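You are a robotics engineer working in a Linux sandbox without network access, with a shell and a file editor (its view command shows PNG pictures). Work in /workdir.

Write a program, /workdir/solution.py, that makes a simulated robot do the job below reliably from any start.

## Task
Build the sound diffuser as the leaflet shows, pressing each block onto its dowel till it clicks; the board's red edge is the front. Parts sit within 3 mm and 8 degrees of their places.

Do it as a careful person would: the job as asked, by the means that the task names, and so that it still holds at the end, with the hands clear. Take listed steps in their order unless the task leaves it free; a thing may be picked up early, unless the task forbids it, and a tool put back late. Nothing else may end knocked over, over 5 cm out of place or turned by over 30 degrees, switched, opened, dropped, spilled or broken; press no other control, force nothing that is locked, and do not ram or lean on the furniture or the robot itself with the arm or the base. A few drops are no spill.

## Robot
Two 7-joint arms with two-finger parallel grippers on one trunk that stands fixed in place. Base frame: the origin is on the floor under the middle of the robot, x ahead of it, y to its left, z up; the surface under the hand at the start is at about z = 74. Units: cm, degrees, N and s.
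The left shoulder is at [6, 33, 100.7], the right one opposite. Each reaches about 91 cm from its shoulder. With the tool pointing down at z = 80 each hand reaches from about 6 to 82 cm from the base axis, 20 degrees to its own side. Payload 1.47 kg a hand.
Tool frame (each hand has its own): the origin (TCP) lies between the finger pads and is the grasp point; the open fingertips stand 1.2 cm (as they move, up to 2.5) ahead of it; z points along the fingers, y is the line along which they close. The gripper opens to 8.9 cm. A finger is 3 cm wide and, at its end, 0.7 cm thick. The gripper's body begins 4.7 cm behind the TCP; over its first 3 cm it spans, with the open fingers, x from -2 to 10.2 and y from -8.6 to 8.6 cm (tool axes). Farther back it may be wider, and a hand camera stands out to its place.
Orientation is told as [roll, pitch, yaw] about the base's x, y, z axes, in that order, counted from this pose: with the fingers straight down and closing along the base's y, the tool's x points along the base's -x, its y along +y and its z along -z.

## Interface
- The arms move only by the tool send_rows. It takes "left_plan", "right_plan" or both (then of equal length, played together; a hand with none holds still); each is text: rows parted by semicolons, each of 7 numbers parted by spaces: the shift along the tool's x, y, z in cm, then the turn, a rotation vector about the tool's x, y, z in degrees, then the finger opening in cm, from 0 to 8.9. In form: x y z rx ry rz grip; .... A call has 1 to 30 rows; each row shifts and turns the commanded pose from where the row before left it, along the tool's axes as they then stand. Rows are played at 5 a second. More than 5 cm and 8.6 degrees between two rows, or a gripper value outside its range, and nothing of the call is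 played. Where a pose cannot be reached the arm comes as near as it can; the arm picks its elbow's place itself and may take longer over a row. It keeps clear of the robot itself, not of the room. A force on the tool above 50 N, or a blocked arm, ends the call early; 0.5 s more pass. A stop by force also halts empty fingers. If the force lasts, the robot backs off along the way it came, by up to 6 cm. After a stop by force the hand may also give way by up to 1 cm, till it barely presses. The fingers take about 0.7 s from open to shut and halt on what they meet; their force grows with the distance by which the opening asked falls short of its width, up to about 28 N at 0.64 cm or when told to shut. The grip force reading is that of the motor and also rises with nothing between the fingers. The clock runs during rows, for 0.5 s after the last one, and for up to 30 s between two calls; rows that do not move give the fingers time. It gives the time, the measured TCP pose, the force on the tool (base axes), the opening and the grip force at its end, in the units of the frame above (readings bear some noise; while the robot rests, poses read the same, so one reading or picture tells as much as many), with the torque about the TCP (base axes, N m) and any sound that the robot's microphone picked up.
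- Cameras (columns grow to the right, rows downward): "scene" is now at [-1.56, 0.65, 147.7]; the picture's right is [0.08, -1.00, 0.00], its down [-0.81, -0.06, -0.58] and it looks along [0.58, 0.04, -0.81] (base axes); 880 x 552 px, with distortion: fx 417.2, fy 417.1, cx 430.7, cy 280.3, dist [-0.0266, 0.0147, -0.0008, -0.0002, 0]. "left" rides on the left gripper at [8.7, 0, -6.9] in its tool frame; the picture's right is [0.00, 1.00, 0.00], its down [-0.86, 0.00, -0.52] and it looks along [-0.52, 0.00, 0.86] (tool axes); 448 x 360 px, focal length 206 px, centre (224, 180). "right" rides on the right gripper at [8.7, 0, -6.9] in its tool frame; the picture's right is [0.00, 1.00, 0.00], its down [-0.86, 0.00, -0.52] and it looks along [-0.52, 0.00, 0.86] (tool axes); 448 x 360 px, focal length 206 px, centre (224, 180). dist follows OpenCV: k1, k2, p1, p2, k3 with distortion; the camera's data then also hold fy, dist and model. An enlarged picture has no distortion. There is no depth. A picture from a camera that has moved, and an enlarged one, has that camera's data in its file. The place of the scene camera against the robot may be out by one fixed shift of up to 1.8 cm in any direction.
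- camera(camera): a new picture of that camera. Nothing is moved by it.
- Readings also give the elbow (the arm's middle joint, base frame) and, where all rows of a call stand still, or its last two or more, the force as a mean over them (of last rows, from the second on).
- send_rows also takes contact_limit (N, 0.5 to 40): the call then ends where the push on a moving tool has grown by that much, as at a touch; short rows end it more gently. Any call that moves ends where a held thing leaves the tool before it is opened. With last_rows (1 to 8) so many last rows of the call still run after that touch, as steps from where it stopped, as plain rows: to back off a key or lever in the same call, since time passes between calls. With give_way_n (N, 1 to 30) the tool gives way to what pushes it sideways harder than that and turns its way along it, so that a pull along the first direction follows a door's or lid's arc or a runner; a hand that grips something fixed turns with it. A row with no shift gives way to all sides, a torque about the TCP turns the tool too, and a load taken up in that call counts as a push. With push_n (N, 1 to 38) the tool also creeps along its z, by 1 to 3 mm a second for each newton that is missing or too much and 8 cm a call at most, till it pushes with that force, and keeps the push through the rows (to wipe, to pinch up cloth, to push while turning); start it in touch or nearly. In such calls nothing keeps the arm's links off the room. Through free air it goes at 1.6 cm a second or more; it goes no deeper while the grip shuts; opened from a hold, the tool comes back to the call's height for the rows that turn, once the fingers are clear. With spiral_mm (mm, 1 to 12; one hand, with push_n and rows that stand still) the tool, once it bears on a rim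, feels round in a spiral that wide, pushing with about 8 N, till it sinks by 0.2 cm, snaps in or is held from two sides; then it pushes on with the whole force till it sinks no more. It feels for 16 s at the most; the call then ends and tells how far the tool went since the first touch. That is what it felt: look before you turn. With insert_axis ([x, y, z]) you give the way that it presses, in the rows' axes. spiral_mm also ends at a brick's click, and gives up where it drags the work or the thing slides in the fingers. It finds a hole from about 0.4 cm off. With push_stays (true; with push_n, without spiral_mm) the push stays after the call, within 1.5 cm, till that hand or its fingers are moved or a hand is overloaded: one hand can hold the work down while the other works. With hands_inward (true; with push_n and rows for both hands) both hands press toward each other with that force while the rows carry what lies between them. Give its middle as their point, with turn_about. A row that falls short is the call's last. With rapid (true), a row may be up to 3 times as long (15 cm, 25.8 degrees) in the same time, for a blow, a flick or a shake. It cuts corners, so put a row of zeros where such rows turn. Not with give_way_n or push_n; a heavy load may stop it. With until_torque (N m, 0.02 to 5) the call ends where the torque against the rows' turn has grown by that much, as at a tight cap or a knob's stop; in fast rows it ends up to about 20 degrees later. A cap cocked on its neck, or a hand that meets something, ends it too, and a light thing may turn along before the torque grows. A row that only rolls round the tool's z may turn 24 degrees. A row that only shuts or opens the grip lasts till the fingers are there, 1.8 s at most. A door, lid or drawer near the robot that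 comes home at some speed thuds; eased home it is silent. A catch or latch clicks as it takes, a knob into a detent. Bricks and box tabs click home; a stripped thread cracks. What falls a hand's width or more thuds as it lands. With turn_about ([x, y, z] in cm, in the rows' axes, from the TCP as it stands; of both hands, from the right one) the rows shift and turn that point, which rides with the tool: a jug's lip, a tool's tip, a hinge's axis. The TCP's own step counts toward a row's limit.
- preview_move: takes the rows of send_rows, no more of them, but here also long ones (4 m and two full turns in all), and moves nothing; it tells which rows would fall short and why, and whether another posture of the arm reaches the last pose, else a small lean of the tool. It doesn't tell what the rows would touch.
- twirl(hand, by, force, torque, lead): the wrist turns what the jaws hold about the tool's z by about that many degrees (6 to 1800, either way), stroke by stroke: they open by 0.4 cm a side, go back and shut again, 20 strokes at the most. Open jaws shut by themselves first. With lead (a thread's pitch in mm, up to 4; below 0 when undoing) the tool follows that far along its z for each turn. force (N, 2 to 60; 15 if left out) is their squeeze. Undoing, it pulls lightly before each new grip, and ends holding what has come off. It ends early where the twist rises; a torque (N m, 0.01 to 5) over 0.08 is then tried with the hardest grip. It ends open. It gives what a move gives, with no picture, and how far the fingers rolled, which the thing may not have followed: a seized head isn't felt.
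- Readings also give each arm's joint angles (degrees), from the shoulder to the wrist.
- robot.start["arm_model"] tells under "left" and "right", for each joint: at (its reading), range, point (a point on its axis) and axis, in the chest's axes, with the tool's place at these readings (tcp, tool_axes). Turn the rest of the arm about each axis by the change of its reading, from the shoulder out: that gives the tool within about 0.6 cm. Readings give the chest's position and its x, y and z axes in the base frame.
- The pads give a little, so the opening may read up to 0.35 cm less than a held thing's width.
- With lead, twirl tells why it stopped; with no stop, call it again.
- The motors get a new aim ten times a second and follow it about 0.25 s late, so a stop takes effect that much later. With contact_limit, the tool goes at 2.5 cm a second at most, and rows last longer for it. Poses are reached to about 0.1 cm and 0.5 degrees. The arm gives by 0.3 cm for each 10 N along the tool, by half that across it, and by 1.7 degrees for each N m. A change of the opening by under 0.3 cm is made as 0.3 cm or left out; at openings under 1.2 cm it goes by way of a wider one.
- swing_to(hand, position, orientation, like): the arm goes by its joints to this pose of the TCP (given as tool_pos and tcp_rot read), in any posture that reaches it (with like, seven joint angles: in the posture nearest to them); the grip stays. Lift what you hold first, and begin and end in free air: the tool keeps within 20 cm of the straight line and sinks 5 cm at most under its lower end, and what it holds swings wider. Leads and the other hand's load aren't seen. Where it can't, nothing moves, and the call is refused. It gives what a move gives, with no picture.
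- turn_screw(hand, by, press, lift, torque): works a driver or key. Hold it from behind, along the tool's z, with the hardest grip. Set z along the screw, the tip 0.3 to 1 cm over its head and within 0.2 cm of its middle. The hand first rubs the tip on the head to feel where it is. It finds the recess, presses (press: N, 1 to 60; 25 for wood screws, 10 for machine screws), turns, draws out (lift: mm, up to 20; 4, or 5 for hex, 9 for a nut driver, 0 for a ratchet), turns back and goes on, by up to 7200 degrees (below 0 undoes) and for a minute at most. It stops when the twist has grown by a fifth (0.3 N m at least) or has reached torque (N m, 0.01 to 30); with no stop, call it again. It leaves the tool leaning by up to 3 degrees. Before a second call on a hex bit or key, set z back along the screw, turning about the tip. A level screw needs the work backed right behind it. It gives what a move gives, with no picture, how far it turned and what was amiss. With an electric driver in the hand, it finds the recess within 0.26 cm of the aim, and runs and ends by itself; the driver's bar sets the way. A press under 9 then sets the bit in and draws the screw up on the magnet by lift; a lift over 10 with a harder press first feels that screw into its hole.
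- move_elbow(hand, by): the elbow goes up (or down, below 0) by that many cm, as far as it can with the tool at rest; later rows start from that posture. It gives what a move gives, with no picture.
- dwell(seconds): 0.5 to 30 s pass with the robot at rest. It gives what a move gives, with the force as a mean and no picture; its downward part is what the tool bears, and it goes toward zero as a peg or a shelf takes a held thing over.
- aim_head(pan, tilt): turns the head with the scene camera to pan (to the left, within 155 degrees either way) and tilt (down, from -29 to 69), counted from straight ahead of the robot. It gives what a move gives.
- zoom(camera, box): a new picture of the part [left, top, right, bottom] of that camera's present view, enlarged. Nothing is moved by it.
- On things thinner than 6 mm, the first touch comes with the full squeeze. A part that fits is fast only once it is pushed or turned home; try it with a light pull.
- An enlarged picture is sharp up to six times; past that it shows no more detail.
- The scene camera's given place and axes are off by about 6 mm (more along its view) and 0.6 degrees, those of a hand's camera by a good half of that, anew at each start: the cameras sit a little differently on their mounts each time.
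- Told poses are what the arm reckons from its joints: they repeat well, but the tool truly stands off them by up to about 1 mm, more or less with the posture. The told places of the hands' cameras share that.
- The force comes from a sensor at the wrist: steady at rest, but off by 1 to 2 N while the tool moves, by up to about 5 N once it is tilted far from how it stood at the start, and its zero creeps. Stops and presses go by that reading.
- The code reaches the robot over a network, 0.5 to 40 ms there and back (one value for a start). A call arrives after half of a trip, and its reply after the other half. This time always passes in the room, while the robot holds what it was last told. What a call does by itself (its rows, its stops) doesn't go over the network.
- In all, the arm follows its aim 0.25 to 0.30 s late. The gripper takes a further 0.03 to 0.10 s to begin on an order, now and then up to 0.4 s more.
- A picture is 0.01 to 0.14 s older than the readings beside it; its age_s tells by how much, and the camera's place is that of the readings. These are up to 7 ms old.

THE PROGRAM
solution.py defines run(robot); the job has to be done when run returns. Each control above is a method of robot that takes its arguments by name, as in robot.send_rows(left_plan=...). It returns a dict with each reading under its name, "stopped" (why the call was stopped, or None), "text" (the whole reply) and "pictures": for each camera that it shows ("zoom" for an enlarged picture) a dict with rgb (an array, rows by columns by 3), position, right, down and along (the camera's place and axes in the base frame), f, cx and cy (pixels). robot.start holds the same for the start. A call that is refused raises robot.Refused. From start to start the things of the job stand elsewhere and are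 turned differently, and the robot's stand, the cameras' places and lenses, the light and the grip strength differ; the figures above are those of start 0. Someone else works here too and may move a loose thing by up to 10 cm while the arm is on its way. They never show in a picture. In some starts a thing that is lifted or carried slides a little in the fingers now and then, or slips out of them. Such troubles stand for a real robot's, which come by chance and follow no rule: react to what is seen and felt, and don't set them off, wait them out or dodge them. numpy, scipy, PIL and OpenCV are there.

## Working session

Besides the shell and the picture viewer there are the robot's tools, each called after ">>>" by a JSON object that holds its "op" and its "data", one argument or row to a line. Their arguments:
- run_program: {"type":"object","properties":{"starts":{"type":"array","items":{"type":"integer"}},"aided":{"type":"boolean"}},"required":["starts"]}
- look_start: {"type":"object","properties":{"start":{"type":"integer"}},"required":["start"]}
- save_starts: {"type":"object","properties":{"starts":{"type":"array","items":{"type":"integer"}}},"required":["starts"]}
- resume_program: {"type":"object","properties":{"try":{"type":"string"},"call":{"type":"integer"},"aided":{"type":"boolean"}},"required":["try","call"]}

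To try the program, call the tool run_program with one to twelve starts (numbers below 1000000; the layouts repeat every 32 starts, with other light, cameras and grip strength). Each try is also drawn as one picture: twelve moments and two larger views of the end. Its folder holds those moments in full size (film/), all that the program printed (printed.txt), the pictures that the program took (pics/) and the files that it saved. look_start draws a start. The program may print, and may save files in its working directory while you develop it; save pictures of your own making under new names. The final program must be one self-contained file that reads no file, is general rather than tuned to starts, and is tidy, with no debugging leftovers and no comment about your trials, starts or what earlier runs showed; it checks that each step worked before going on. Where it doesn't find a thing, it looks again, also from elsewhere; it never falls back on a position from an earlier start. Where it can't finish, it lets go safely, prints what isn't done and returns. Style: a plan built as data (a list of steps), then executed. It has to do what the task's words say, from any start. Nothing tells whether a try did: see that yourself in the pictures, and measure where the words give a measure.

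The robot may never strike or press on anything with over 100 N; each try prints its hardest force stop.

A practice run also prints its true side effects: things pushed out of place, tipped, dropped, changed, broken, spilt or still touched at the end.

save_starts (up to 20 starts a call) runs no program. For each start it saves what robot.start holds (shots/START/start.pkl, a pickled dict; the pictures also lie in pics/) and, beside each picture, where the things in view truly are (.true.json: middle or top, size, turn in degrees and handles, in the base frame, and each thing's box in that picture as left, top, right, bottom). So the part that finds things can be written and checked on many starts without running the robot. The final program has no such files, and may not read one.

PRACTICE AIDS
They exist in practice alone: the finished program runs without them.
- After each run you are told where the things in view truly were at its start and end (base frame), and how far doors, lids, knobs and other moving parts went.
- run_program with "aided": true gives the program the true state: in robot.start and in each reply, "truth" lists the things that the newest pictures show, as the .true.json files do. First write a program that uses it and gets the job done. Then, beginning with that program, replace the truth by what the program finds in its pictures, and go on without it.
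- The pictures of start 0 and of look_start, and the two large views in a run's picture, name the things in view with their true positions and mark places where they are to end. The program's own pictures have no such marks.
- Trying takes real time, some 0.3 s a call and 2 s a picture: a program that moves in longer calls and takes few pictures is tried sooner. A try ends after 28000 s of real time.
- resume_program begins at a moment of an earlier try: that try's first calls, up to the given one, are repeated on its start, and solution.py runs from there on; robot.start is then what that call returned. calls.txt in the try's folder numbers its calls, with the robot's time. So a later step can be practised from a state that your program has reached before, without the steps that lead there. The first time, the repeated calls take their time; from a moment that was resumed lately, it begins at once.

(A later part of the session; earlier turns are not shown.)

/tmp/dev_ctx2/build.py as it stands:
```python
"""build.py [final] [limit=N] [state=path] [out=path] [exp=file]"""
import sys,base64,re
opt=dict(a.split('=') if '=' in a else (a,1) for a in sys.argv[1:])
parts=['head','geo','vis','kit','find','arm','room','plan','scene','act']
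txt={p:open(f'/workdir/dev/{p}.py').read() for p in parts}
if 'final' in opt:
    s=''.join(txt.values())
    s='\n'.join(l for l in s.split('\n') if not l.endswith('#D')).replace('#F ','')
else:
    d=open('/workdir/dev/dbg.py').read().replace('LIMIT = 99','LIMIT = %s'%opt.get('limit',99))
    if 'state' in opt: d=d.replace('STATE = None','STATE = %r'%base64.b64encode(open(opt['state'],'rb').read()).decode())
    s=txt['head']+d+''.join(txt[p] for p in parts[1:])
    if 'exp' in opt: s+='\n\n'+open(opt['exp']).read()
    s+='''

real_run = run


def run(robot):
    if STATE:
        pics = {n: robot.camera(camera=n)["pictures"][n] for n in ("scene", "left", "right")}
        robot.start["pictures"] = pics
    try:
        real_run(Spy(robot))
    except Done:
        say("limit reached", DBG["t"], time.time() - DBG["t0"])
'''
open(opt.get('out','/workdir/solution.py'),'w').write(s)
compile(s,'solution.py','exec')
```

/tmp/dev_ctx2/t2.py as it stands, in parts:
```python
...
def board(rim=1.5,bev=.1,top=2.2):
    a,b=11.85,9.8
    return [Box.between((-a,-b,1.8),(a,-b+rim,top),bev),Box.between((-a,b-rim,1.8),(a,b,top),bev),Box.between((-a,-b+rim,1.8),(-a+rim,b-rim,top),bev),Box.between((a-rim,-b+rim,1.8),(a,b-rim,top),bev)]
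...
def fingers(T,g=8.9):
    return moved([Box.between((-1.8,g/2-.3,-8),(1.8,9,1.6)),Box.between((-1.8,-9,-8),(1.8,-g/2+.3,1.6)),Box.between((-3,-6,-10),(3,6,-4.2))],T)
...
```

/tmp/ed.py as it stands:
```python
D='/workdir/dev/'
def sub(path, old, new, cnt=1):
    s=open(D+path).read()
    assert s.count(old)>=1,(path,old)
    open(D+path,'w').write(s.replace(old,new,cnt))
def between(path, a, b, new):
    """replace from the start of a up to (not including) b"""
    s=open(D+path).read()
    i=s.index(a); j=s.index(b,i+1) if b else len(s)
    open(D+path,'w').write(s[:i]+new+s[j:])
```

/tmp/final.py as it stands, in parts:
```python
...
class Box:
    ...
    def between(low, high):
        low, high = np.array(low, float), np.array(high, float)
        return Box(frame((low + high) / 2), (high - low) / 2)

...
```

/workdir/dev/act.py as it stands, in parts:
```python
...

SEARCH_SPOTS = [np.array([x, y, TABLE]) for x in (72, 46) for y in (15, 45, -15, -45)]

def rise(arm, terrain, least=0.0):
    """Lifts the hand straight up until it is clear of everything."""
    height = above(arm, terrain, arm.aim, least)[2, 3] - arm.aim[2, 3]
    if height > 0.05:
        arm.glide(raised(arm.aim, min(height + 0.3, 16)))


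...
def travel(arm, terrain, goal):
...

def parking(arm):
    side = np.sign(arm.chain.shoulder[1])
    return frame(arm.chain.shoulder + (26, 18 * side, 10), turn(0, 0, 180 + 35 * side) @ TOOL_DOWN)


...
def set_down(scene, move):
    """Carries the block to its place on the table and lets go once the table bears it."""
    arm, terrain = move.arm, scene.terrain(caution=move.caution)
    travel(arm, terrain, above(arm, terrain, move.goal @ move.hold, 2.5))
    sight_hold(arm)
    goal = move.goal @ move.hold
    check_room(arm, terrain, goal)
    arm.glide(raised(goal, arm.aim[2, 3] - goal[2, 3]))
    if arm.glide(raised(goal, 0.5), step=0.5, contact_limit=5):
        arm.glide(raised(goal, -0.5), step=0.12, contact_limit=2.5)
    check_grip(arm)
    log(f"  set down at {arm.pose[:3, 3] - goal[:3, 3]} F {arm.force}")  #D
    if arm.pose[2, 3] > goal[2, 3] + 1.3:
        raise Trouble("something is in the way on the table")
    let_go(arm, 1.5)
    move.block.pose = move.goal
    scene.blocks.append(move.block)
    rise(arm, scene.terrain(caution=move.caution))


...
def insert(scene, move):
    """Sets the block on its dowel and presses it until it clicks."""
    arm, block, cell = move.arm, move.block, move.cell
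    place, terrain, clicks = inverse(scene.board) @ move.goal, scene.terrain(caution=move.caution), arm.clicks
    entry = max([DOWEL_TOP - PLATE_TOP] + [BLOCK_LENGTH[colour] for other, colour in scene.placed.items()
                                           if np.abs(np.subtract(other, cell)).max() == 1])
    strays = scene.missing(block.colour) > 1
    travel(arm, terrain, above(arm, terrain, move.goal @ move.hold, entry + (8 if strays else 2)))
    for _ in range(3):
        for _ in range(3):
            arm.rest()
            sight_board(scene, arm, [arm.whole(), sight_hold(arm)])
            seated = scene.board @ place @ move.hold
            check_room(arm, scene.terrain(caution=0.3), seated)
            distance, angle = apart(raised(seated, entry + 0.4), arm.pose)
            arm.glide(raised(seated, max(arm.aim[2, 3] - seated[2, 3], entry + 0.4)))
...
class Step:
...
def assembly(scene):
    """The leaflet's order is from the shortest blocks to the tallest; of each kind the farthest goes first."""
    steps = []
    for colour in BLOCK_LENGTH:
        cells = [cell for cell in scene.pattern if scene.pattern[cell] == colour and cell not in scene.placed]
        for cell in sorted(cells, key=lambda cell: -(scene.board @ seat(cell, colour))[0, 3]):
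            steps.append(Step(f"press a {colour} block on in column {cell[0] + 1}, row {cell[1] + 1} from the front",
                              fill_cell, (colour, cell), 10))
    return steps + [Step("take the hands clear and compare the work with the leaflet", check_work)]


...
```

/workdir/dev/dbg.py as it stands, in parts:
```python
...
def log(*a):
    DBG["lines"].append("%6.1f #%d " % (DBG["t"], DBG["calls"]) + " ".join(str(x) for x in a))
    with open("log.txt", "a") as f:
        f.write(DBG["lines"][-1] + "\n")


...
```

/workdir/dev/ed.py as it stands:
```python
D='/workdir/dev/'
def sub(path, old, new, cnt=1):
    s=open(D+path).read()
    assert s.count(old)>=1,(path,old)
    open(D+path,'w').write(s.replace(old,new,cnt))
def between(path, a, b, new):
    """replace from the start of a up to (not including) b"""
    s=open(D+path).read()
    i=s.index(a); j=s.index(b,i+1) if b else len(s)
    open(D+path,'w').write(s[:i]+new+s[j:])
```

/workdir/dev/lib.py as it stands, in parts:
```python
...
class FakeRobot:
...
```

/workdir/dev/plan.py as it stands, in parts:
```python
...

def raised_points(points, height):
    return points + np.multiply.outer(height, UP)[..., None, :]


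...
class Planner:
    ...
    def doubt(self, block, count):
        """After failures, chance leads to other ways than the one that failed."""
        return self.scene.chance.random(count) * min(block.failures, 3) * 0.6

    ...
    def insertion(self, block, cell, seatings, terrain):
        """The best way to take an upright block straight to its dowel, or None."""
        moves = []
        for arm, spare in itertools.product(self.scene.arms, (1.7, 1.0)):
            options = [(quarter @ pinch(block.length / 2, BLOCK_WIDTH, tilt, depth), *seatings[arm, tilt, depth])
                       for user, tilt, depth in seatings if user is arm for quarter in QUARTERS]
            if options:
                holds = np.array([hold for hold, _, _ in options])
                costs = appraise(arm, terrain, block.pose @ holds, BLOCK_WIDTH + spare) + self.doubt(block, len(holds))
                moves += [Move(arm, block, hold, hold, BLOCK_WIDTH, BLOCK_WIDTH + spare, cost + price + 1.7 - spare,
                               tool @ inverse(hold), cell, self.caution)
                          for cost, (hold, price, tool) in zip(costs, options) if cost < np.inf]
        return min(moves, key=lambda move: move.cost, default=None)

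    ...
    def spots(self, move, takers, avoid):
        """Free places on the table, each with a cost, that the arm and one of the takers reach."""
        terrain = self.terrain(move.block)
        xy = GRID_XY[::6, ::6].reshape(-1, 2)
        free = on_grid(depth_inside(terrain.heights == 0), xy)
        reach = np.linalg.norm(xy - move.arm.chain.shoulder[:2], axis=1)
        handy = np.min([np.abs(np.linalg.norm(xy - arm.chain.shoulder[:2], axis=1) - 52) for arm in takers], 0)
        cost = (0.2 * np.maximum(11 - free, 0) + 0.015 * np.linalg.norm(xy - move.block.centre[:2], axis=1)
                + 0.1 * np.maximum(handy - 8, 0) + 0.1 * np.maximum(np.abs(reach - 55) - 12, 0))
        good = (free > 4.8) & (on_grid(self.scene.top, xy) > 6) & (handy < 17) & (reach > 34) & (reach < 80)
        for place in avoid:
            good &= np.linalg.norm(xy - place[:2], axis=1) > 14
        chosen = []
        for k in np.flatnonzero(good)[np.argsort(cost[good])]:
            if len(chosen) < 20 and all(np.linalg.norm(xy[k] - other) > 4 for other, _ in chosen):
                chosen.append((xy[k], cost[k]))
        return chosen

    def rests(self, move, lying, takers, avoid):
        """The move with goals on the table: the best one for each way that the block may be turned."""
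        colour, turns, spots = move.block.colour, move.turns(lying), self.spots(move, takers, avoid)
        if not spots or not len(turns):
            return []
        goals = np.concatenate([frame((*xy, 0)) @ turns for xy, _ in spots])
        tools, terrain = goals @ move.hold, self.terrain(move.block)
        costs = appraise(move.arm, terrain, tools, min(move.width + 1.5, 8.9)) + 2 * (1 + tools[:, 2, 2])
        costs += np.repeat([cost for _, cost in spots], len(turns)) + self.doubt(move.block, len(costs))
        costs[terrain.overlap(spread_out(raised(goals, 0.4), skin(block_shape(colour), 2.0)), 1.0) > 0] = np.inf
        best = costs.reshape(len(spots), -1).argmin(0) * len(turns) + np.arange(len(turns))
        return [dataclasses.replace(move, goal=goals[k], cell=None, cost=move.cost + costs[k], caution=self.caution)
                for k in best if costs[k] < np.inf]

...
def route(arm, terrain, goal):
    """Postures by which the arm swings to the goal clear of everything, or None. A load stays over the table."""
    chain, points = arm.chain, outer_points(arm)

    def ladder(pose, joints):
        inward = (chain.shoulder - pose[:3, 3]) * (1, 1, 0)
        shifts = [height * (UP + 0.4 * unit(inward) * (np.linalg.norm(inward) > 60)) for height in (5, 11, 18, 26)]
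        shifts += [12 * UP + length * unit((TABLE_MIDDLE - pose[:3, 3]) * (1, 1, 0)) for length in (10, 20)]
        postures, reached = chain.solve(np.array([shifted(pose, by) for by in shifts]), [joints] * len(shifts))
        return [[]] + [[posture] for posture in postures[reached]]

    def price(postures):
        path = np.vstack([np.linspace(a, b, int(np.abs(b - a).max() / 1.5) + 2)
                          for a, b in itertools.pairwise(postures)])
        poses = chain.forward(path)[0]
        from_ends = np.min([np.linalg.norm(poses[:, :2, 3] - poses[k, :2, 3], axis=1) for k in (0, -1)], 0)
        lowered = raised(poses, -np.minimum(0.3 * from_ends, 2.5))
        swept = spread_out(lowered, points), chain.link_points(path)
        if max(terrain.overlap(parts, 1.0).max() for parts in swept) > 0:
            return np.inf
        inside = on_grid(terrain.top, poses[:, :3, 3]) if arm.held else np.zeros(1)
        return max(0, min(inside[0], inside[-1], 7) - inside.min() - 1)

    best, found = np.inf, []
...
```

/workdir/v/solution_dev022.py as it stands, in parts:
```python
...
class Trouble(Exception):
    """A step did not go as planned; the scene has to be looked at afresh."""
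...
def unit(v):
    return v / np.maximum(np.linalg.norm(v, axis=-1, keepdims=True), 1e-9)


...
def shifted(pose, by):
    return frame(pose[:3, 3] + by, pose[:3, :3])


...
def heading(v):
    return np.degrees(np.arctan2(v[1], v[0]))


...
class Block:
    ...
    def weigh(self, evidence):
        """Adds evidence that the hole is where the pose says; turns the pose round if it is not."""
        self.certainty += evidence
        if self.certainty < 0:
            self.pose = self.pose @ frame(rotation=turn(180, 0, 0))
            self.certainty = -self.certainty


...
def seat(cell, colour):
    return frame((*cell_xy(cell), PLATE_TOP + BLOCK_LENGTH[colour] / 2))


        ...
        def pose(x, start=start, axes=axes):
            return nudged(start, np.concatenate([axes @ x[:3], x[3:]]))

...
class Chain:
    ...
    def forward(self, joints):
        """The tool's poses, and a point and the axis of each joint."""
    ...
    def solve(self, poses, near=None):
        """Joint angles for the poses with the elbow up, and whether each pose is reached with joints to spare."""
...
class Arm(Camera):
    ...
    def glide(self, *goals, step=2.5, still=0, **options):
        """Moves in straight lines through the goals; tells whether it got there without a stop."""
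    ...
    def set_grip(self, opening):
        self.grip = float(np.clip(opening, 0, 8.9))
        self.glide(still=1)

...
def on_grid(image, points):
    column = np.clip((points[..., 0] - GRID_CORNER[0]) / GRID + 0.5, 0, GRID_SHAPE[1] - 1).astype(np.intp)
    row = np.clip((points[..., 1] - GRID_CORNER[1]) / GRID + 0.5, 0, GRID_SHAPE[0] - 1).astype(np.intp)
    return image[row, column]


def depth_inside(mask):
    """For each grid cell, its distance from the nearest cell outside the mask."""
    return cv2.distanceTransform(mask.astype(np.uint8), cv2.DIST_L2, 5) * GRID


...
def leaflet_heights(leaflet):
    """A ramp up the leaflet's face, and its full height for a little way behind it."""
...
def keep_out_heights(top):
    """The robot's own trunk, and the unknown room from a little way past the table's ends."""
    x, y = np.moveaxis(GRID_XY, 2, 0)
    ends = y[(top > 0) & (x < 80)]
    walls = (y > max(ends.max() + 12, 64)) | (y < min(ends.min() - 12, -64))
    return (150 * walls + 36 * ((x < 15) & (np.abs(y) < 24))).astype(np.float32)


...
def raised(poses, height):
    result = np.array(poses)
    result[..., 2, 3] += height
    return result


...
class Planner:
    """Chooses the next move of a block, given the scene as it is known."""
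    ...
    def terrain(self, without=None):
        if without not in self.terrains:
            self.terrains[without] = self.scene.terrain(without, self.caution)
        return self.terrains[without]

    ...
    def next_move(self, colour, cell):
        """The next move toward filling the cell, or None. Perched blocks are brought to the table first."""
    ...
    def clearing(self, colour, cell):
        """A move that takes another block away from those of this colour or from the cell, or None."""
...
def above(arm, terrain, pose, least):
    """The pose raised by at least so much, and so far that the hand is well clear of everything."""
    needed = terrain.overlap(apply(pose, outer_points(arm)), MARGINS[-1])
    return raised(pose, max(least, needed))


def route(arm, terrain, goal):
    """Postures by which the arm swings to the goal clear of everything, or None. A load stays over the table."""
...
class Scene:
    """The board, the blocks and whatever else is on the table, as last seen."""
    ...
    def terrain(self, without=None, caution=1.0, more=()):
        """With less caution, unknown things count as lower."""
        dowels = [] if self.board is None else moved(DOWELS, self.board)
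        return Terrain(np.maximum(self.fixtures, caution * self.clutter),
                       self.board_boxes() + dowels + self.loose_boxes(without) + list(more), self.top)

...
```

View /workdir/v/m.png

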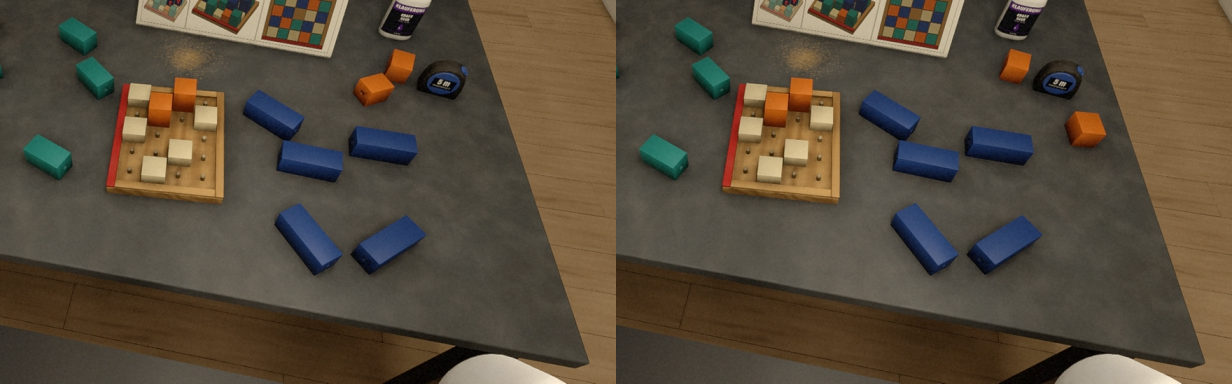

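>>> {"op": "resume_program", "data": {
  "try": "022_start24",
  "call": 513
}}

```text
start 24: the program ran to its end; ended at 604 s after 0 calls; force stops 0; side effects: none; picture: runs/023_start24/film.png
truly, at the start (base frame, cm): diffuser board middle [54.2, 5.1, 75.5], turned -177.0 degrees; cream diffuser block middle [44.4, 59.4, 75.2], turned 101.0 degrees; cream diffuser block middle [47.4, 51.0, 75.2], turned 110.0 degrees; cream diffuser block middle [71.7, 14.0, 75.2], turned -88.0 degrees; cream diffuser block middle [52.1, 40.1, 75.2], turned 147.0 degrees; cream diffuser block middle [58.7, 32.4, 75.2], turned -135.0 degrees; orange diffuser block middle [73.8, -3.6, 76.0], turned 51.0 degrees; orange diffuser block middle [68.4, -40.7, 76.0], turned 96.0 degrees; orange diffuser block middle [71.1, -12.1, 76.0], turned 32.0 degrees; orange diffuser block middle [72.2, -28.4, 76.0], turned -79.0 degrees; teal diffuser block middle [77.0, 27.9, 76.0], turned -122.0 degrees; teal diffuser block middle [45.2, 25.2, 76.0], turned 67.0 degrees; teal diffuser block middle [35.7, 44.2, 76.0], turned 82.0 degrees; teal diffuser block middle [65.6, 21.5, 76.0], turned 48.0 degrees; teal diffuser block middle [63.6, 44.6, 76.0], turned -56.0 degrees; blue diffuser block middle [37.8, -18.9, 76.0], turned 38.0 degrees
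truly, at the end (base frame, cm): diffuser board middle [53.2, 5.5, 75.5], turned -175.0 degrees; cream diffuser block middle [57.8, -0.3, 77.1], turned -175.0 degrees; cream diffuser block middle [60.9, 12.5, 77.1], turned -176.0 degrees; cream diffuser block middle [44.7, 6.9, 77.1], turned 5.0 degrees; cream diffuser block middle [52.6, 11.7, 77.1], turned -85.0 degrees; cream diffuser block middle [49.2, 3.1, 77.1], turned 5.0 degrees; orange diffuser block middle [73.2, -34.8, 76.0], turned -60.0 degrees; orange diffuser block middle [57.6, 6.0, 78.5], turned -54.0 degrees; orange diffuser block middle [78.1, -38.2, 76.0], turned 76.0 degrees; orange diffuser block middle [57.0, 12.9, 79.3], turned -167.0 degrees; teal diffuser block middle [77.0, 27.9, 76.0], turned -122.0 degrees; teal diffuser block middle [45.2, 25.2, 76.0], turned 67.0 degrees; teal diffuser block middle [35.7, 44.2, 76.0], turned 82.0 degrees; teal diffuser block middle [65.6, 21.5, 76.0], turned 48.0 degrees; teal diffuser block middle [63.6, 44.6, 76.0], turned -56.0 degrees; blue diffuser block middle [37.8, -18.9, 76.0], turned 38.0 degrees
stopped None
time 604.1
right_tool_pos [62.94, -49.0, 84.69]
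right_tcp_rot [0.2, 0.2, 179.7]
right_force [0.4, -0.6, 0.2]
right_ft_torque [0.11, 0.07, -0.02]
right_finger_gap 0.0
right_gripper_force 18.9
right_joint angles [-14.8, 30.2, -1.0, 96.2, 0.5, 53.4, -15.7]
right_elbow [24.59, -38.0, 123.42]
```

```bash
cd /workdir; cat > /tmp/e.py <<'EOF'
exec(open('/workdir/dev/ed.py').read())
sub('act.py','''def parking(arm):''','''def carry(arm, terrain, goal):
    """Brings a load to the goal, slowly at the end: should it slip out there, it lies under the fingers."""
    inward = unit((arm.chain.shoulder - goal[:3, 3]) * (1, 1, 0))
    leads = [above(arm, terrain, shifted(goal, back * inward), SLOW_STRETCH) for back in (0, 3, 6, 10)] + [goal]
    log("  lead", arm.chain.solve(np.array(leads))[1].argmax())  #D
    travel(arm, terrain, leads[arm.chain.solve(np.array(leads))[1].argmax()])
    if not arm.glide(goal, step=0.5, contact_limit=5):
        raise Trouble(arm.stopped)


def parking(arm):''')
sub('act.py','''SEARCH_SPOTS =''','''SLOW_STRETCH = 4.5
SEARCH_SPOTS =''')
sub('act.py','travel(arm, terrain, above(arm, terrain, move.goal @ move.hold, 2.5))','carry(arm, terrain, above(arm, terrain, move.goal @ move.hold, 2.5))')
sub('act.py','travel(arm, terrain, above(arm, terrain, move.goal @ move.hold, entry +','carry(arm, terrain, above(arm, terrain, move.goal @ move.hold, entry +')
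sub('act.py','''            steps.append(Step(f"press a {colour} block on in column {cell[0] + 1}, row {cell[1] + 1} from the front",
                              fill_cell, (colour, cell), 10))''','''            words = f"press on the {colour} block in column {cell[0] + 1}, row {cell[1] + 1} from the front"
            steps.append(Step(words, fill_cell, (colour, cell), 10))''')
EOF
python /tmp/e.py
cat > dev/x3.py <<'EOF'
real_carry = carry
DROP = dict(n=0)


def carry(arm, terrain, goal):
    DROP["n"] += 1
    if DROP["n"] % 4 == 2:
        real_carry(arm, terrain, goal)
        width = arm.gap
        arm.glide(raised(goal, -1.2), step=0.5, contact_limit=5)
        arm.set_grip(width + 1.2)
        arm.glide(raised(goal, 5))
        arm.set_grip(0)
        ok = arm.glide(raised(goal, -2), step=0.5, contact_limit=5)
        log("INJECTED STRIKE", arm.held.block.colour, ok, arm.pose[2, 3] - goal[2, 3], arm.force, arm.stopped)
        raise Trouble("injected strike")
    real_carry(arm, terrain, goal)
EOF
python dev/build.py exp=dev/x3.py limit=11; cat dev/s2.py
```

```text
import sys,re,glob,numpy as np
def nums(s): return [float(x) for x in re.findall(r'-?\d+\.?\d*',s)]
L=[];rows=[]
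for f in sorted(glob.glob(f'runs/{sys.argv[1]}/log.txt')):
    cur=None;prev=None
    for l in open(f):
        b=l[7:].split(' ',1)[1].strip()
        if b.startswith('lowered'): L.append(nums(b)[2])
        if b.startswith('Trouble') and 'with' in b[:14]: print(f.split('/')[1],l[7:].split(' ')[0],b.split("': ")[-1][:80])
h,e=np.histogram([x for x in L if x<1.5],np.arange(-.3,1.5,.1))
print(dict(zip(np.round(e,1).tolist(),h.tolist())))
```

>>> {"op": "run_program", "data": {
  "starts": [24,2]
}}

```text
start 24: the program ran to its end; ended at 2081 s after 1477 calls; force stops 0; side effects: sky block6 on the floor; picture: runs/024_start24/film.png
truly, at the start (base frame, cm): diffuser board middle [54.2, 5.1, 75.5], turned -177.0 degrees; cream diffuser block middle [44.4, 59.4, 75.2], turned 101.0 degrees; cream diffuser block middle [47.4, 51.0, 75.2], turned 110.0 degrees; cream diffuser block middle [71.7, 14.0, 75.2], turned -88.0 degrees; cream diffuser block middle [52.1, 40.1, 75.2], turned 147.0 degrees; cream diffuser block middle [58.7, 32.4, 75.2], turned -135.0 degrees; orange diffuser block middle [73.8, -3.6, 76.0], turned 51.0 degrees; orange diffuser block middle [68.4, -40.7, 76.0], turned 96.0 degrees; orange diffuser block middle [71.1, -12.1, 76.0], turned 32.0 degrees; orange diffuser block middle [72.2, -28.4, 76.0], turned -79.0 degrees; teal diffuser block middle [77.0, 27.9, 76.0], turned -122.0 degrees; teal diffuser block middle [45.2, 25.2, 76.0], turned 67.0 degrees; teal diffuser block middle [35.7, 44.2, 76.0], turned 82.0 degrees; teal diffuser block middle [65.6, 21.5, 76.0], turned 48.0 degrees; teal diffuser block middle [63.6, 44.6, 76.0], turned -56.0 degrees; blue diffuser block middle [37.8, -18.9, 76.0],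 turned 38.0 degrees
truly, at the end (base frame, cm): diffuser board middle [53.7, 5.1, 75.5], turned -177.0 degrees; cream diffuser block middle [61.7, 11.8, 77.1], turned -177.0 degrees; cream diffuser block middle [49.7, 2.7, 77.1], turned 4.0 degrees; cream diffuser block middle [45.3, 6.6, 77.1], turned 3.0 degrees; cream diffuser block middle [58.3, -0.9, 77.1], turned -86.0 degrees; cream diffuser block middle [53.4, 11.3, 77.1], turned 94.0 degrees; orange diffuser block middle [49.9, -1.4, 78.3], turned 94.0 degrees; orange diffuser block middle [62.2, 3.5, 78.3], turned -177.0 degrees; orange diffuser block middle [57.8, 7.4, 78.3], turned 4.0 degrees; teal diffuser block middle [77.0, 27.9, 76.0], turned -122.0 degrees; teal diffuser block middle [45.2, 25.2, 76.0], turned 67.0 degrees; teal diffuser block middle [35.7, 44.2, 76.0], turned 82.0 degrees; teal diffuser block middle [65.6, 21.5, 76.0], turned 48.0 degrees; teal diffuser block middle [63.6, 44.6, 76.0], turned -56.0 degrees; blue diffuser block middle [37.8, -18.9, 76.0], turned 38.0 degrees; blue diffuser block middle [58.9, -32.3, 76.0], turned -91.0 degrees
BUG ValueError('min() iterable argument is empty')
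BUG ValueError('min() iterable argument is empty')
BUG ValueError('min() iterable argument is empty')
BUG ValueError('min() iterable argument is empty')
BUG ValueError('min() iterable argument is empty')
BUG ValueError('min() iterable argument is empty')
BUG ValueError('min() iterable argument is empty')
BUG ValueError('min() iterable argument is empty')
BUG ValueError('min() iterable argument is empty')
BUG ValueError('min() iterable argument is empty')
placed 8 troubles 19 sim 2081 real 1596

start 2: the program ran to its end; ended at 1110 s after 822 calls; force stops 0; side effects: none; picture: runs/024_start2/film.png
truly, at the start (base frame, cm): diffuser board middle [67.5, 0.0, 75.5], turned -90.0 degrees; cream diffuser block middle [71.3, 16.2, 75.2], turned 61.0 degrees; cream diffuser block middle [59.7, 16.8, 75.2], turned -53.0 degrees; cream diffuser block middle [52.6, 49.0, 75.2], turned 45.0 degrees; cream diffuser block middle [46.4, 39.2, 75.2], turned 168.0 degrees; cream diffuser block middle [73.8, 24.2, 75.2], turned -84.0 degrees; orange diffuser block middle [68.0, -39.8, 76.0], turned -178.0 degrees; orange diffuser block middle [51.9, -40.5, 76.0], turned 46.0 degrees; orange diffuser block middle [77.5, -38.1, 76.0], turned -160.0 degrees; orange diffuser block middle [51.4, -30.6, 76.0], turned -89.0 degrees; teal diffuser block middle [64.8, 36.0, 76.0], turned -115.0 degrees; teal diffuser block middle [82.8, 26.4, 76.0], turned -92.0 degrees; teal diffuser block middle [50.0, 26.3, 76.0], turned 9.0 degrees; teal diffuser block middle [45.9, 11.7, 76.0], turned -166.0 degrees; teal diffuser block middle [71.8, 49.7, 76.0], turned 136.0 degrees; blue diffuser block middle [75.9, -27.9, 76.0], turned -148.0 degrees
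truly, at the end (base frame, cm): diffuser board middle [66.8, -0.4, 75.5], turned -90.0 degrees; cream diffuser block middle [60.6, -0.4, 77.1], turned -91.0 degrees; cream diffuser block middle [68.9, -4.5, 77.1], turned 0.0 degrees; cream diffuser block middle [73.1, 3.8, 77.1], turned 89.0 degrees; cream diffuser block middle [60.6, 8.0, 77.1], turned -91.0 degrees; cream diffuser block middle [64.8, -8.7, 77.1], turned -179.0 degrees; orange diffuser block middle [64.8, 3.8, 78.3], turned 0.0 degrees; orange diffuser block middle [68.9, 8.0, 78.3], turned -91.0 degrees; orange diffuser block middle [60.6, -4.5, 78.3], turned 90.0 degrees; orange diffuser block middle [73.1, -4.5, 78.3], turned 0.0 degrees; teal diffuser block middle [64.8, 36.0, 76.0], turned -115.0 degrees; teal diffuser block middle [82.8, 26.4, 76.0], turned -92.0 degrees; teal diffuser block middle [73.1, 7.9, 79.6], turned -90.0 degrees; teal diffuser block middle [73.1, -8.7, 79.6], turned -90.0 degrees; blue diffuser block middle [75.9, -27.9, 76.0], turned -148.0 degrees; blue diffuser block middle [61.7, -19.8, 76.0], turned 169.0 degrees
limit reached 1110.4 958.0237109661102
```

```bash
cd /workdir; grep -h "INJECTED\|thud" runs/024_start*/log.txt | cut -c1-170; python dev/s2.py '024*' | grep -v injected | cut -c1-120 | head -24; grep -h " lead " runs/024*/log.txt | awk '{print $4}' | sort | uniq -c; grep -m1 -A14 "BUG" runs/024_start24/log.txt | cut -c1-160
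```

```text
 187.3 #153 INJECTED STRIKE cream False -1.3311703398348982 [-0.3  0.2  0.6] stopped in row 15 (left hand): the force on the tool changed by as much as was asked; the com
 367.3 #283 INJECTED STRIKE cream False -0.06185021766108889 [-0.3 -0.2  0.8] stopped in row 13 (left hand): the force on the tool changed by as much as was asked; the co
 562.2 #420 INJECTED STRIKE orange False 0.7450021720247406 [ 0.2 -0.2  0.1] stopped in row 11 (right hand): the force on the tool changed by as much as was asked; the co
 700.7 #516 INJECTED STRIKE orange False 2.032501086012374 [-0.3 -0.7  0.2] stopped in row 9 (right hand): the force on the tool changed by as much as was asked; the comm
 876.1 #647 INJECTED STRIKE orange False 1.988306604263073 [ 0.3 -0.6  0.1] stopped in row 9 (right hand): the force on the tool changed by as much as was asked; the comm
1062.7 #784 INJECTED STRIKE teal False 3.232501086012377 [-1.8  1.  -0.2] stopped in row 6 (left hand): the force on the tool changed by as much as was asked; the command
 166.7 #143 INJECTED STRIKE cream False -0.008789834173470013 [0.5 0.3 0.3] stopped in row 13 (left hand): the force on the tool changed by as much as was asked; the comm
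 370.4 #289 INJECTED STRIKE cream False -1.436140880265313 [0.  0.6 2. ] stopped in row 15 (left hand): the force on the tool changed by as much as was asked; the command
 554.1 #423    !! ['heard: thud', 'stopped (right hand): the held thing left the tool; the commanded pose is now the measured one'] stopped (right hand): the held thing l
 554.8 #424    !! ['heard: thud, thud'] None
 697.6 #518    !! ['heard: thud'] None
 703.6 #521 INJECTED STRIKE orange True -2.0681819188914403 [ 0.5 -0.8 -0.2] None
 880.8 #643 INJECTED STRIKE orange False 2.0483066042630753 [ 0.6 -0.5  0.5] stopped in row 9 (right hand): the force on the tool changed by as much as was asked; the com
1034.6 #745 INJECTED STRIKE orange True -2.0740880346624664 [ 0.2 -0.9  0.1] None
024_start2 #90 the fingers missed the cream block.
024_start24 #423 stopped (right hand): the held thing left the tool; the commanded pose is now th
024_start24 #464 stopped (right hand): the held thing left the tool; the commanded pose is now th
024_start24 #479 the orange block's hole is at its other end.
024_start24 #611 stopped (right hand): the held thing left the tool; the commanded pose is now th
     47 0
1226.6 #882 BUG Traceback (most recent call last):
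  File "solution.py", line 2261, in execute
    step.action(scene, *step.arguments)
    ~~~~~~~~~~~^^^^^^^^^^^^^^^^^^^^^^^^
  File "solution.py", line 2205, in fill_cell
    move = move or Planner(scene, 0.4).clearing(colour, cell)
                   ~~~~~~~~~~~~~~~~~~~~~~~~~~~~^^^^^^^^^^^^^^
  File "solution.py", line 1457, in clearing
    near = [(min(np.linalg.norm(block.centre - place) for place in places), block) for block in self.scene.blocks]
             ~~~^^^^^^^^^^^^^^^^^^^^^^^^^^^^^^^^^^^^^^^^^^^^^^^^^^^^^^^^^^
ValueError: min() iterable argument is empty

1226.6 #882 Trouble with 'press on the orange block in column 4, row 1 from the front': min() iterable argument is empty.
1230.5 #884 checkpoint 8
1230.5 #887   track board share 0.82 moved [0.09 0.13]Traceback (most recent call last):
  File "/workdir/dev/s2.py", line 7, in <module>
    b=l[7:].split(' ',1)[1].strip()
      ~~~~~~~~~~~~~~~~~~^^^
IndexError: list index out of range
```

```bash
cd /workdir; grep -v "hole \|track board\|checkpoint\|lowered\|push\|coax\|tips\|sight b\| lead" runs/024_start24/log.txt | awk '{n=substr($2,2)+0} n>=395 && n<=770' | cut -c1-165 | grep -v "sight hold\|set down\|snap" | head -70
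```

```text
 532.3 #408 == press on the orange block in column 1, row 3 from the front
 535.7 #413   survey {'c': 0, 'o': 4, 't': 5, 'b': 5} missing []
 535.7 #413 MOVE right orange stand from [ 68.74 -40.61  76.  ] to [ 63.  -49.   76.5] tilt -30/60 cost 3.4 open 5.7 cert 1.0
 554.1 #423    !! ['heard: thud', 'stopped (right hand): the held thing left the tool; the commanded pose is now the measured one'] stopped (right hand): the held th
 554.1 #423 Trouble with 'press on the orange block in column 1, row 3 from the front': stopped (right hand): the held thing left the tool; the commanded pose is now
 554.8 #424    !! ['heard: thud, thud'] None
 559.6 #430   survey {'c': 0, 'o': 3, 't': 5, 'b': 5} missing ['orange']
 564.7 #433 MOVE right orange lay from [ 71.33 -12.01  76.  ] to [ 63. -49.  76.] tilt 0/0 cost 2.3 open 5.7 cert 5.783097925576007
 597.4 #453 MOVE right orange stand from [ 63. -49.  76.] to [ 63.  -49.   76.5] tilt 60/-30 cost 1.9 open 5.7 cert 8.783097925576007
 614.9 #464    !! ['stopped (right hand): the held thing left the tool; the commanded pose is now the measured one'] stopped (right hand): the held thing left the to
 614.9 #464 Trouble with 'press on the orange block in column 1, row 3 from the front': stopped (right hand): the held thing left the tool; the commanded pose is now
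 621.4 #471   survey {'c': 0, 'o': 3, 't': 5, 'b': 5} missing ['orange']
 626.0 #475 MOVE right orange lay from [ 67.2  -47.36  76.  ] to [ 63. -49.  76.] tilt 0/0 cost 1.1 open 5.7 cert 0.0
 640.8 #484   survey {'c': 0, 'o': 3, 't': 5, 'b': 5} missing ['orange']
 645.1 #487 MOVE right orange stand from [ 67.15 -47.41  75.99] to [ 63.  -49.   76.5] tilt -30/60 cost 2.8 open 5.7 cert 13.877159293054447
 675.6 #505 MOVE right orange insert from [ 63.  -49.   76.5] to [62.03  3.65 78.32] tilt 0/0 cost 1.7 open 5.7 cert 16.877159293054447
 697.6 #518    !! ['heard: thud'] None
 703.6 #521 INJECTED STRIKE orange True -2.0681819188914403 [ 0.5 -0.8 -0.2] None
 703.6 #521 Trouble with 'press on the orange block in column 1, row 3 from the front': injected strike.
 709.9 #529   survey {'c': 0, 'o': 2, 't': 5, 'b': 5} missing ['orange']
 722.7 #537   stray? orange at [59.53  3.86 78.  ] views 3 middle [59.53  3.86 78.25]
 722.7 #537   stray orange share 0.90 cover 0.90 n 161 at [59.24  3.88 78.62] axis [-0.85 -0.01  0.53]
 722.7 #537 MOVE left orange stand from [59.24  3.88 78.62] to [51.  39.5 76.5] tilt -13/45 cost 3.9 open 5.7 cert 2.0
 758.6 #557 MOVE left orange insert from [51.  39.5 76.5] to [62.03  3.65 78.32] tilt 0/0 cost 1.7 open 5.7 cert 2.0
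 806.8 #593 == press on the orange block in column 2, row 2 from the front
 809.7 #598   survey {'c': 0, 'o': 2, 't': 5, 'b': 5} missing ['orange']
 813.9 #601 MOVE right orange lay from [ 72.45 -28.24  76.  ] to [ 63. -49.  76.] tilt 0/0 cost 1.4 open 5.7 cert 5.310664117479757
 833.5 #611    !! ['stopped (right hand): the held thing left the tool; the commanded pose is now the measured one'] stopped (right hand): the held thing left the to
 833.5 #611 Trouble with 'press on the orange block in column 2, row 2 from the front': stopped (right hand): the held thing left the tool; the commanded pose is now
 839.8 #618   survey {'c': 0, 'o': 2, 't': 5, 'b': 5} missing ['orange']
 849.6 #625 MOVE right orange stand from [ 68.56 -41.38  76.  ] to [ 63.  -49.   76.5] tilt 60/-30 cost 1.9 open 5.7 cert 3.0
 880.8 #643 INJECTED STRIKE orange False 2.0483066042630753 [ 0.6 -0.5  0.5] stopped in row 9 (right hand): the force on the tool changed by as much as was asked; th
 880.8 #643 Trouble with 'press on the orange block in column 2, row 2 from the front': injected strike.
 886.8 #650   survey {'c': 0, 'o': 2, 't': 5, 'b': 5} missing ['orange']
 891.0 #654 MOVE right orange insert from [ 63.62 -49.05  76.5 ] to [57.76  7.57 78.26] tilt 0/0 cost 2.0 open 5.7 cert 1.0
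 930.3 #681 == press on the orange block in column 4, row 4 from the front
 934.0 #686   survey {'c': 0, 'o': 1, 't': 5, 'b': 5} missing ['orange']
 939.5 #689 MOVE right orange lay from [73.89 -3.47 76.  ] to [ 63. -49.  76.] tilt 15/15 cost 1.9 open 5.7 cert 4.440725840393109
 974.0 #709 MOVE right orange stand from [ 63. -49.  76.] to [ 63.  -49.   76.5] tilt 60/-30 cost 1.9 open 5.7 cert 4.440725840393109
1007.7 #728 MOVE right orange insert from [ 63.  -49.   76.5] to [50.24 -1.38 78.21] tilt 0/-0 cost 1.3 open 5.7 cert 4.440725840393109
1034.6 #745 INJECTED STRIKE orange True -2.0740880346624664 [ 0.2 -0.9  0.1] None
1034.6 #745 Trouble with 'press on the orange block in column 4, row 4 from the front': injected strike.
1039.7 #752   survey {'c': 0, 'o': 0, 't': 5, 'b': 5} missing ['orange']
1052.0 #760   stray? orange at [52.38 -1.51 78.  ] views 3 middle [52.38 -1.51 78.25]
1052.0 #760   stray orange share 0.86 cover 0.91 n 151 at [52.06 -1.39 78.86] axis [0.5  0.05 0.87]
1052.0 #760 MOVE right orange stand from [52.06 -1.39 78.86] to [ 49.5 -46.   76.5] tilt -0/30 cost 3.1 open 5.7 cert 2.0
```

```bash
cd /workdir; cat dev/t8.py; ls v/lay*.pkl | tr '\n' ' '
```

```text
exec(open('dev/lib.py').read())
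np.set_printoptions(precision=1,suppress=True,linewidth=150)
PAT={(i,3-j):{'t':'teal','c':'cream','b':'blue','o':'orange'}[c] for j,r in enumerate('tcbot ob.cb botbc ctcot'.split()) for i,c in enumerate(r) if c!='.'}
def tilt(p): return np.degrees(np.arccos(min(1,-p[2,2])))*np.sign(p[2,0]+1e-6)
flip='flip' in sys.argv
for n in map(int,[a for a in sys.argv[1:] if a!='flip']):
    L=pickle.load(open(f'v/lay{n}.pkl','rb'))
    s=Scene(FakeRobot(n));s.board=L['board'];s.top=L['top'];s.clutter=L['cl'];s.pattern=PAT;s.leaflet=Box(*L['leaf'])
    s.fixtures=np.maximum(leaflet_heights(s.leaflet),keep_out_heights(s.top));s.blocks=[Block(c,p) for c,p in L['blocks']]
    for b in s.blocks:
        t=min(L['truth'],key=lambda t:np.linalg.norm(b.centre-t['centre']))
        if abs(b.pose[2,2])<.7 and np.linalg.norm(b.centre-t['centre'])<2 and np.cos(np.radians(heading(b.pose[:3,2])-t['yaw']))<0:b.weigh(-1)
    if flip:
        for c in BLOCK_LENGTH:
            bs=[b for b in s.blocks if b.colour==c]
            b=bs[0];b.pose=resting_pose(c,b.centre[:2],heading(b.pose[:3,0]+b.pose[:3,2]),False)@frame(rotation=turn(180,0,0))
            b=bs[1];b.pose=resting_pose(c,b.centre[:2],heading(b.pose[:3,0]+b.pose[:3,2]),True)
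    out=[];t0=time.time();worst=0
    for colour in BLOCK_LENGTH:
        for cell in sorted([c for c in PAT if PAT[c]==colour],key=lambda c:-(s.board@seat(c,colour))[0,3]):
            o=''
            for k in range(6):
                t1=time.time()
                m=Planner(s,1).next_move(colour,cell)
                if not m: o+='~';m=Planner(s,.4).next_move(colour,cell)
                if not m: o+='#';m=Planner(s,.4).clearing(colour,cell)
                worst=max(worst,time.time()-t1)
                if not m: o+='FAIL';break
                o+='%s%s%.0f/%.0f '%(m.arm.name[0],'I' if m.cell else 'S' if m.goal[2,2]>.9 else 'L',tilt(m.block.pose@m.approach),tilt(m.goal@m.hold))
                if m.cell: s.blocks.remove(m.block);break
                m.block.pose=m.goal
            s.placed[cell]=colour;out.append(colour[0]+':'+o)
    print(n,'%.0fs worst %.0f'%(time.time()-t0,worst),'|'.join(out),flush=True)
v/lay0.pkl v/lay1.pkl v/lay10.pkl v/lay11.pkl v/lay2.pkl v/lay3.pkl v/lay4.pkl v/lay5.pkl v/lay6.pkl v/lay7.pkl v/lay8.pkl v/lay9.pkl 
```

```bash
cd /workdir; cat > dev/t10.py <<'EOF'
exec(open('dev/lib.py').read())
np.set_printoptions(precision=1,suppress=True,linewidth=150)
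PAT={(i,3-j):{'t':'teal','c':'cream','b':'blue','o':'orange'}[c] for j,r in enumerate('tcbot ob.cb botbc ctcot'.split()) for i,c in enumerate(r) if c!='.'}
def tilt(p): return np.degrees(np.arccos(min(1,-p[2,2])))*np.sign(p[2,0]+1e-6)
def carried(s,m):
    arm=m.arm;start=raised(m.block.pose@m.hold,3);terrain=s.terrain(m.block,m.caution);arm.held=m;arm.gap=m.width
    start=above(arm,terrain,start,0);arm.joints=arm.chain.solve(start[None])[0][0];arm.pose=start
    entry=0.5 if not m.cell else max([1.2]+[BLOCK_LENGTH[c] for o,c in s.placed.items() if np.abs(np.subtract(o,m.cell)).max()==1])
    goal=raised(above(arm,terrain,m.goal@m.hold,entry+2),4.5)
    r=route(arm,terrain,goal);arm.held=None
    if r is None: return None
    ps=[arm.joints]+r;risk=0;T=1.5;H=0;E=99
    for a,b in itertools.pairwise(ps):
        dur=0.5+np.abs(b-a).max()/60;u=np.linspace(0,1,21);w=u*u*(3-2*u)
        p=arm.chain.forward(a+(b-a)*w[:,None])[0][:,:3,3];v=np.gradient(p,axis=0)*20/dur;h=p[:,2]-TABLE-2
        land=p+v*(np.sqrt(2*h/981)+0.1)[:,None];e=on_grid(s.top,land)
        risk+=np.minimum(0.35*np.exp(-e/(2+0.25*h)),1).mean()*dur;T+=dur;H=max(H,h.max());E=min(E,e.min())
    return risk/T,T,H,E
R=[];t0=time.time();fails=0
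for n in map(int,sys.argv[1:]):
    L=pickle.load(open(f'v/lay{n}.pkl','rb'))
    s=Scene(FakeRobot(n));s.board=L['board'];s.top=L['top'];s.clutter=L['cl'];s.pattern=PAT;s.leaflet=Box(*L['leaf'])
    s.fixtures=np.maximum(leaflet_heights(s.leaflet),keep_out_heights(s.top));s.blocks=[Block(c,p) for c,p in L['blocks']]
    for b in s.blocks:
        t=min(L['truth'],key=lambda t:np.linalg.norm(b.centre-t['centre']))
        if abs(b.pose[2,2])<.7 and np.linalg.norm(b.centre-t['centre'])<2 and np.cos(np.radians(heading(b.pose[:3,2])-t['yaw']))<0:b.weigh(-1)
    for colour in BLOCK_LENGTH:
        for cell in sorted([c for c in PAT if PAT[c]==colour],key=lambda c:-(s.board@seat(c,colour))[0,3]):
            for k in range(6):
                m=Planner(s,1).next_move(colour,cell) or Planner(s,.4).next_move(colour,cell) or Planner(s,.4).clearing(colour,cell)
                if not m: fails+=1;break
                c=carried(s,m)
                if c: R.append((n,bool(m.cell),*c,on_grid(s.top,m.goal[:3,3]),abs(tilt(m.goal@m.hold))))
                else: fails+=100
                if m.cell: s.blocks.remove(m.block);break
                m.block.pose=m.goal
            s.placed[cell]=colour
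R=np.array(R)
for k in (0,1):
    r=R[R[:,1]==k];print('insert' if k else 'stage ',len(r),'risk%% mean %.2f p90 %.2f max %.1f'%(100*r[:,2].mean(),100*np.percentile(r[:,2],90),100*r[:,2].max()),'T %.1f H %.1f Hmax %.0f E %.1f Emin %.0f'%(r[:,3].mean(),r[:,4].mean(),r[:,4].max(),r[:,5].mean(),r[:,5].min()),'goal edge',np.percentile(r[:,6],[0,10,50]),'tilt %.1f'%r[:,7].mean())
print('fails',fails,'%.0fs'%(time.time()-t0))
EOF
(python dev/t10.py 0 1 2 3 4 5 > /tmp/o1.txt 2>&1 & python dev/t10.py 6 7 8 9 10 11 > /tmp/o2.txt 2>&1; wait); cat /tmp/o1.txt /tmp/o2.txt
```

```text
stage  95 risk% mean 1.21 p90 2.98 max 9.2 T 5.2 H 15.1 Hmax 36 E 16.3 Emin 0 goal edge [ 7.   8.5 16.5] tilt 44.5
insert 114 risk% mean 0.64 p90 1.35 max 5.7 T 4.7 H 21.4 Hmax 38 E 17.0 Emin 5 goal edge [ 9.2 21.8 32.5] tilt 5.4
fails 100 125s
stage  103 risk% mean 1.05 p90 2.99 max 11.6 T 5.1 H 15.7 Hmax 68 E 18.5 Emin 1 goal edge [ 6.2  8.1 21.8] tilt 43.7
insert 113 risk% mean 0.62 p90 1.93 max 4.8 T 4.9 H 21.1 Hmax 39 E 19.2 Emin 4 goal edge [ 7.2 16.7 34.5] tilt 7.1
fails 100 143s
```

```bash
cd /workdir; cp dev/plan.py v/plan_before_risk.py; cat > /tmp/e.py <<'EOF'
exec(open('/workdir/dev/ed.py').read())
sub('plan.py','''def raised_points(points, height):''','''def sweep(arm, starts, ends):
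    """What it costs to swing a load between poses: far turns of a joint take it high and wide."""
    joints = arm.chain.solve(np.concatenate([starts, ends]))[0]
    return np.maximum(np.abs(joints[len(starts):] - joints[:len(starts)]).max(1) - 70, 0) / 120


def raised_points(points, height):''')
sub('plan.py','''BLOCK_WIDTH + spare) + self.doubt(block, len(holds))
''','''BLOCK_WIDTH + spare) + self.doubt(block, len(holds))
                costs += sweep(arm, block.pose @ holds, np.array([tool for _, _, tool in options]))
''')
sub('plan.py','''        best = costs.reshape(len(spots), -1).argmin(0) * len(turns) + np.arange(len(turns))
''','''        best = costs.reshape(len(spots), -1).argmin(0) * len(turns) + np.arange(len(turns))
        costs[best] += sweep(move.arm, (move.block.pose @ move.hold)[None], tools[best])
''')
sub('plan.py','''        free = on_grid(depth_inside(terrain.heights == 0), xy)
''','''        free, inside = on_grid(depth_inside(terrain.heights == 0), xy), on_grid(self.scene.top, xy)
''')
sub('plan.py','''                + 0.1 * np.maximum(handy - 8, 0) + 0.1 * np.maximum(np.abs(reach - 55) - 12, 0))
        good = (free > 4.8) & (on_grid(self.scene.top, xy) > 6) &''','''                + 0.1 * np.maximum(handy - 8, 0) + 0.1 * np.maximum(np.abs(reach - 55) - 12, 0)
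                + 0.1 * np.maximum(20 - inside, 0))
        good = (free > 4.8) & (inside > 6) &''')
sub('plan.py','''        inside = on_grid(terrain.top, poses[:, :3, 3]) if arm.held else np.zeros(1)
        return max(0, min(inside[0], inside[-1], 7) - inside.min() - 1)
''','''        if not arm.held:
            return 0
        inside, height = on_grid(terrain.top, poses[:, :3, 3]), poses[:, 2, 3] - TABLE
        return 0.15 * np.exp(-np.maximum(inside, -5) / (2 + 0.25 * height)).sum()
''')
sub('plan.py','''"""Postures by which the arm swings to the goal clear of everything, or None. A load stays over the table."""''','''"""Postures by which the arm swings to the goal clear of everything, or None.

    A load is kept low and away from the table's edges, so that it stays on the table if it should fall.
    """''')
sub('plan.py','''for block in self.scene.blocks]
        blocks = [block for distance''','''for block in self.scene.blocks]
        blocks = [block for distance''')
sub('plan.py','''        near = [(min(np.linalg.norm(block.centre - place) for place in places), block) for block in self.scene.blocks]
''','''        near = [(min((np.linalg.norm(block.centre - place) for place in places), default=np.inf), block)
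                for block in self.scene.blocks]
''')
EOF
python /tmp/e.py; sed -i 's/else: fails+=100/else: fails+=100;print("noroute",n,colour,m.arm.name,m.block.centre,m.goal[:3,3],m.arm.joints,tilt(m.goal@m.hold))/' dev/t10.py
(python dev/t10.py 0 1 2 3 4 5 > /tmp/o1.txt 2>&1 & python dev/t10.py 6 7 8 9 10 11 > /tmp/o2.txt 2>&1; wait); cat /tmp/o1.txt /tmp/o2.txt
```

```text
stage  96 risk% mean 0.62 p90 1.42 max 6.7 T 4.6 H 14.9 Hmax 31 E 17.5 Emin 0 goal edge [ 6.2 15.4 21. ] tilt 46.4
insert 114 risk% mean 0.39 p90 0.98 max 3.7 T 3.5 H 19.4 Hmax 37 E 19.7 Emin 6 goal edge [ 9.2 21.8 32.5] tilt 5.6
fails 0 174s
noroute 6 blue right [ 61.5 -46.   79. ] [ 71.6 -13.5  80.8] [ -17.6   26.8    0.1   96.    13.    61.5 -114.2] 12.000000000000048
stage  103 risk% mean 0.39 p90 1.04 max 3.1 T 4.5 H 14.3 Hmax 28 E 19.3 Emin 3 goal edge [ 6.2 19.1 22.8] tilt 46.0
insert 113 risk% mean 0.37 p90 1.03 max 3.1 T 3.4 H 19.0 Hmax 33 E 20.7 Emin 4 goal edge [ 7.2 16.7 34.5] tilt 6.9
fails 100 191s
```

```bash
cd /workdir; cat > /tmp/e.py <<'EOF'
exec(open('/workdir/dev/ed.py').read())
between('act.py','    inward = unit((arm.chain.shoulder - goal','    if not arm.glide(goal, step=0.5, contact_limit=5):\n        raise Trouble(arm.stopped)','''    rise(arm, terrain)
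    inward = unit((arm.chain.shoulder - goal[:3, 3]) * (1, 1, 0))
    leads = (above(arm, terrain, shifted(goal, back * inward), SLOW_STRETCH) for back in (0, 3, 6, 10))
    travel(arm, terrain, next((lead for lead in leads if route(arm, terrain, lead)), goal))
    log("  lead", np.round(arm.pose[:3, 3] - goal[:3, 3], 0))  #D
''')
EOF
python /tmp/e.py; sed -i 's/b=l\[7:\].split(. .,1)\[1\].strip()/b=(l[7:].split(" ",1)+[""])[1].strip()/' dev/s2.py; python dev/build.py final out=/tmp/final.py; python dev/lint.py /tmp/final.py;  awk 'length>120{print FNR": "$0}' /tmp/final.py; python dev/build.py; sed -n '/^def carry(/,/^def parking/p' solution.py
```

```text
unused def run
def carry(arm, terrain, goal):
    """Brings a load to the goal, slowly at the end: should it slip out there, it lies under the fingers."""
    rise(arm, terrain)
    inward = unit((arm.chain.shoulder - goal[:3, 3]) * (1, 1, 0))
    leads = (above(arm, terrain, shifted(goal, back * inward), SLOW_STRETCH) for back in (0, 3, 6, 10))
    travel(arm, terrain, next((lead for lead in leads if route(arm, terrain, lead)), goal))
    log("  lead", np.round(arm.pose[:3, 3] - goal[:3, 3], 0))  #D
    if not arm.glide(goal, step=0.5, contact_limit=5):
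        raise Trouble(arm.stopped)


def parking(arm):
```

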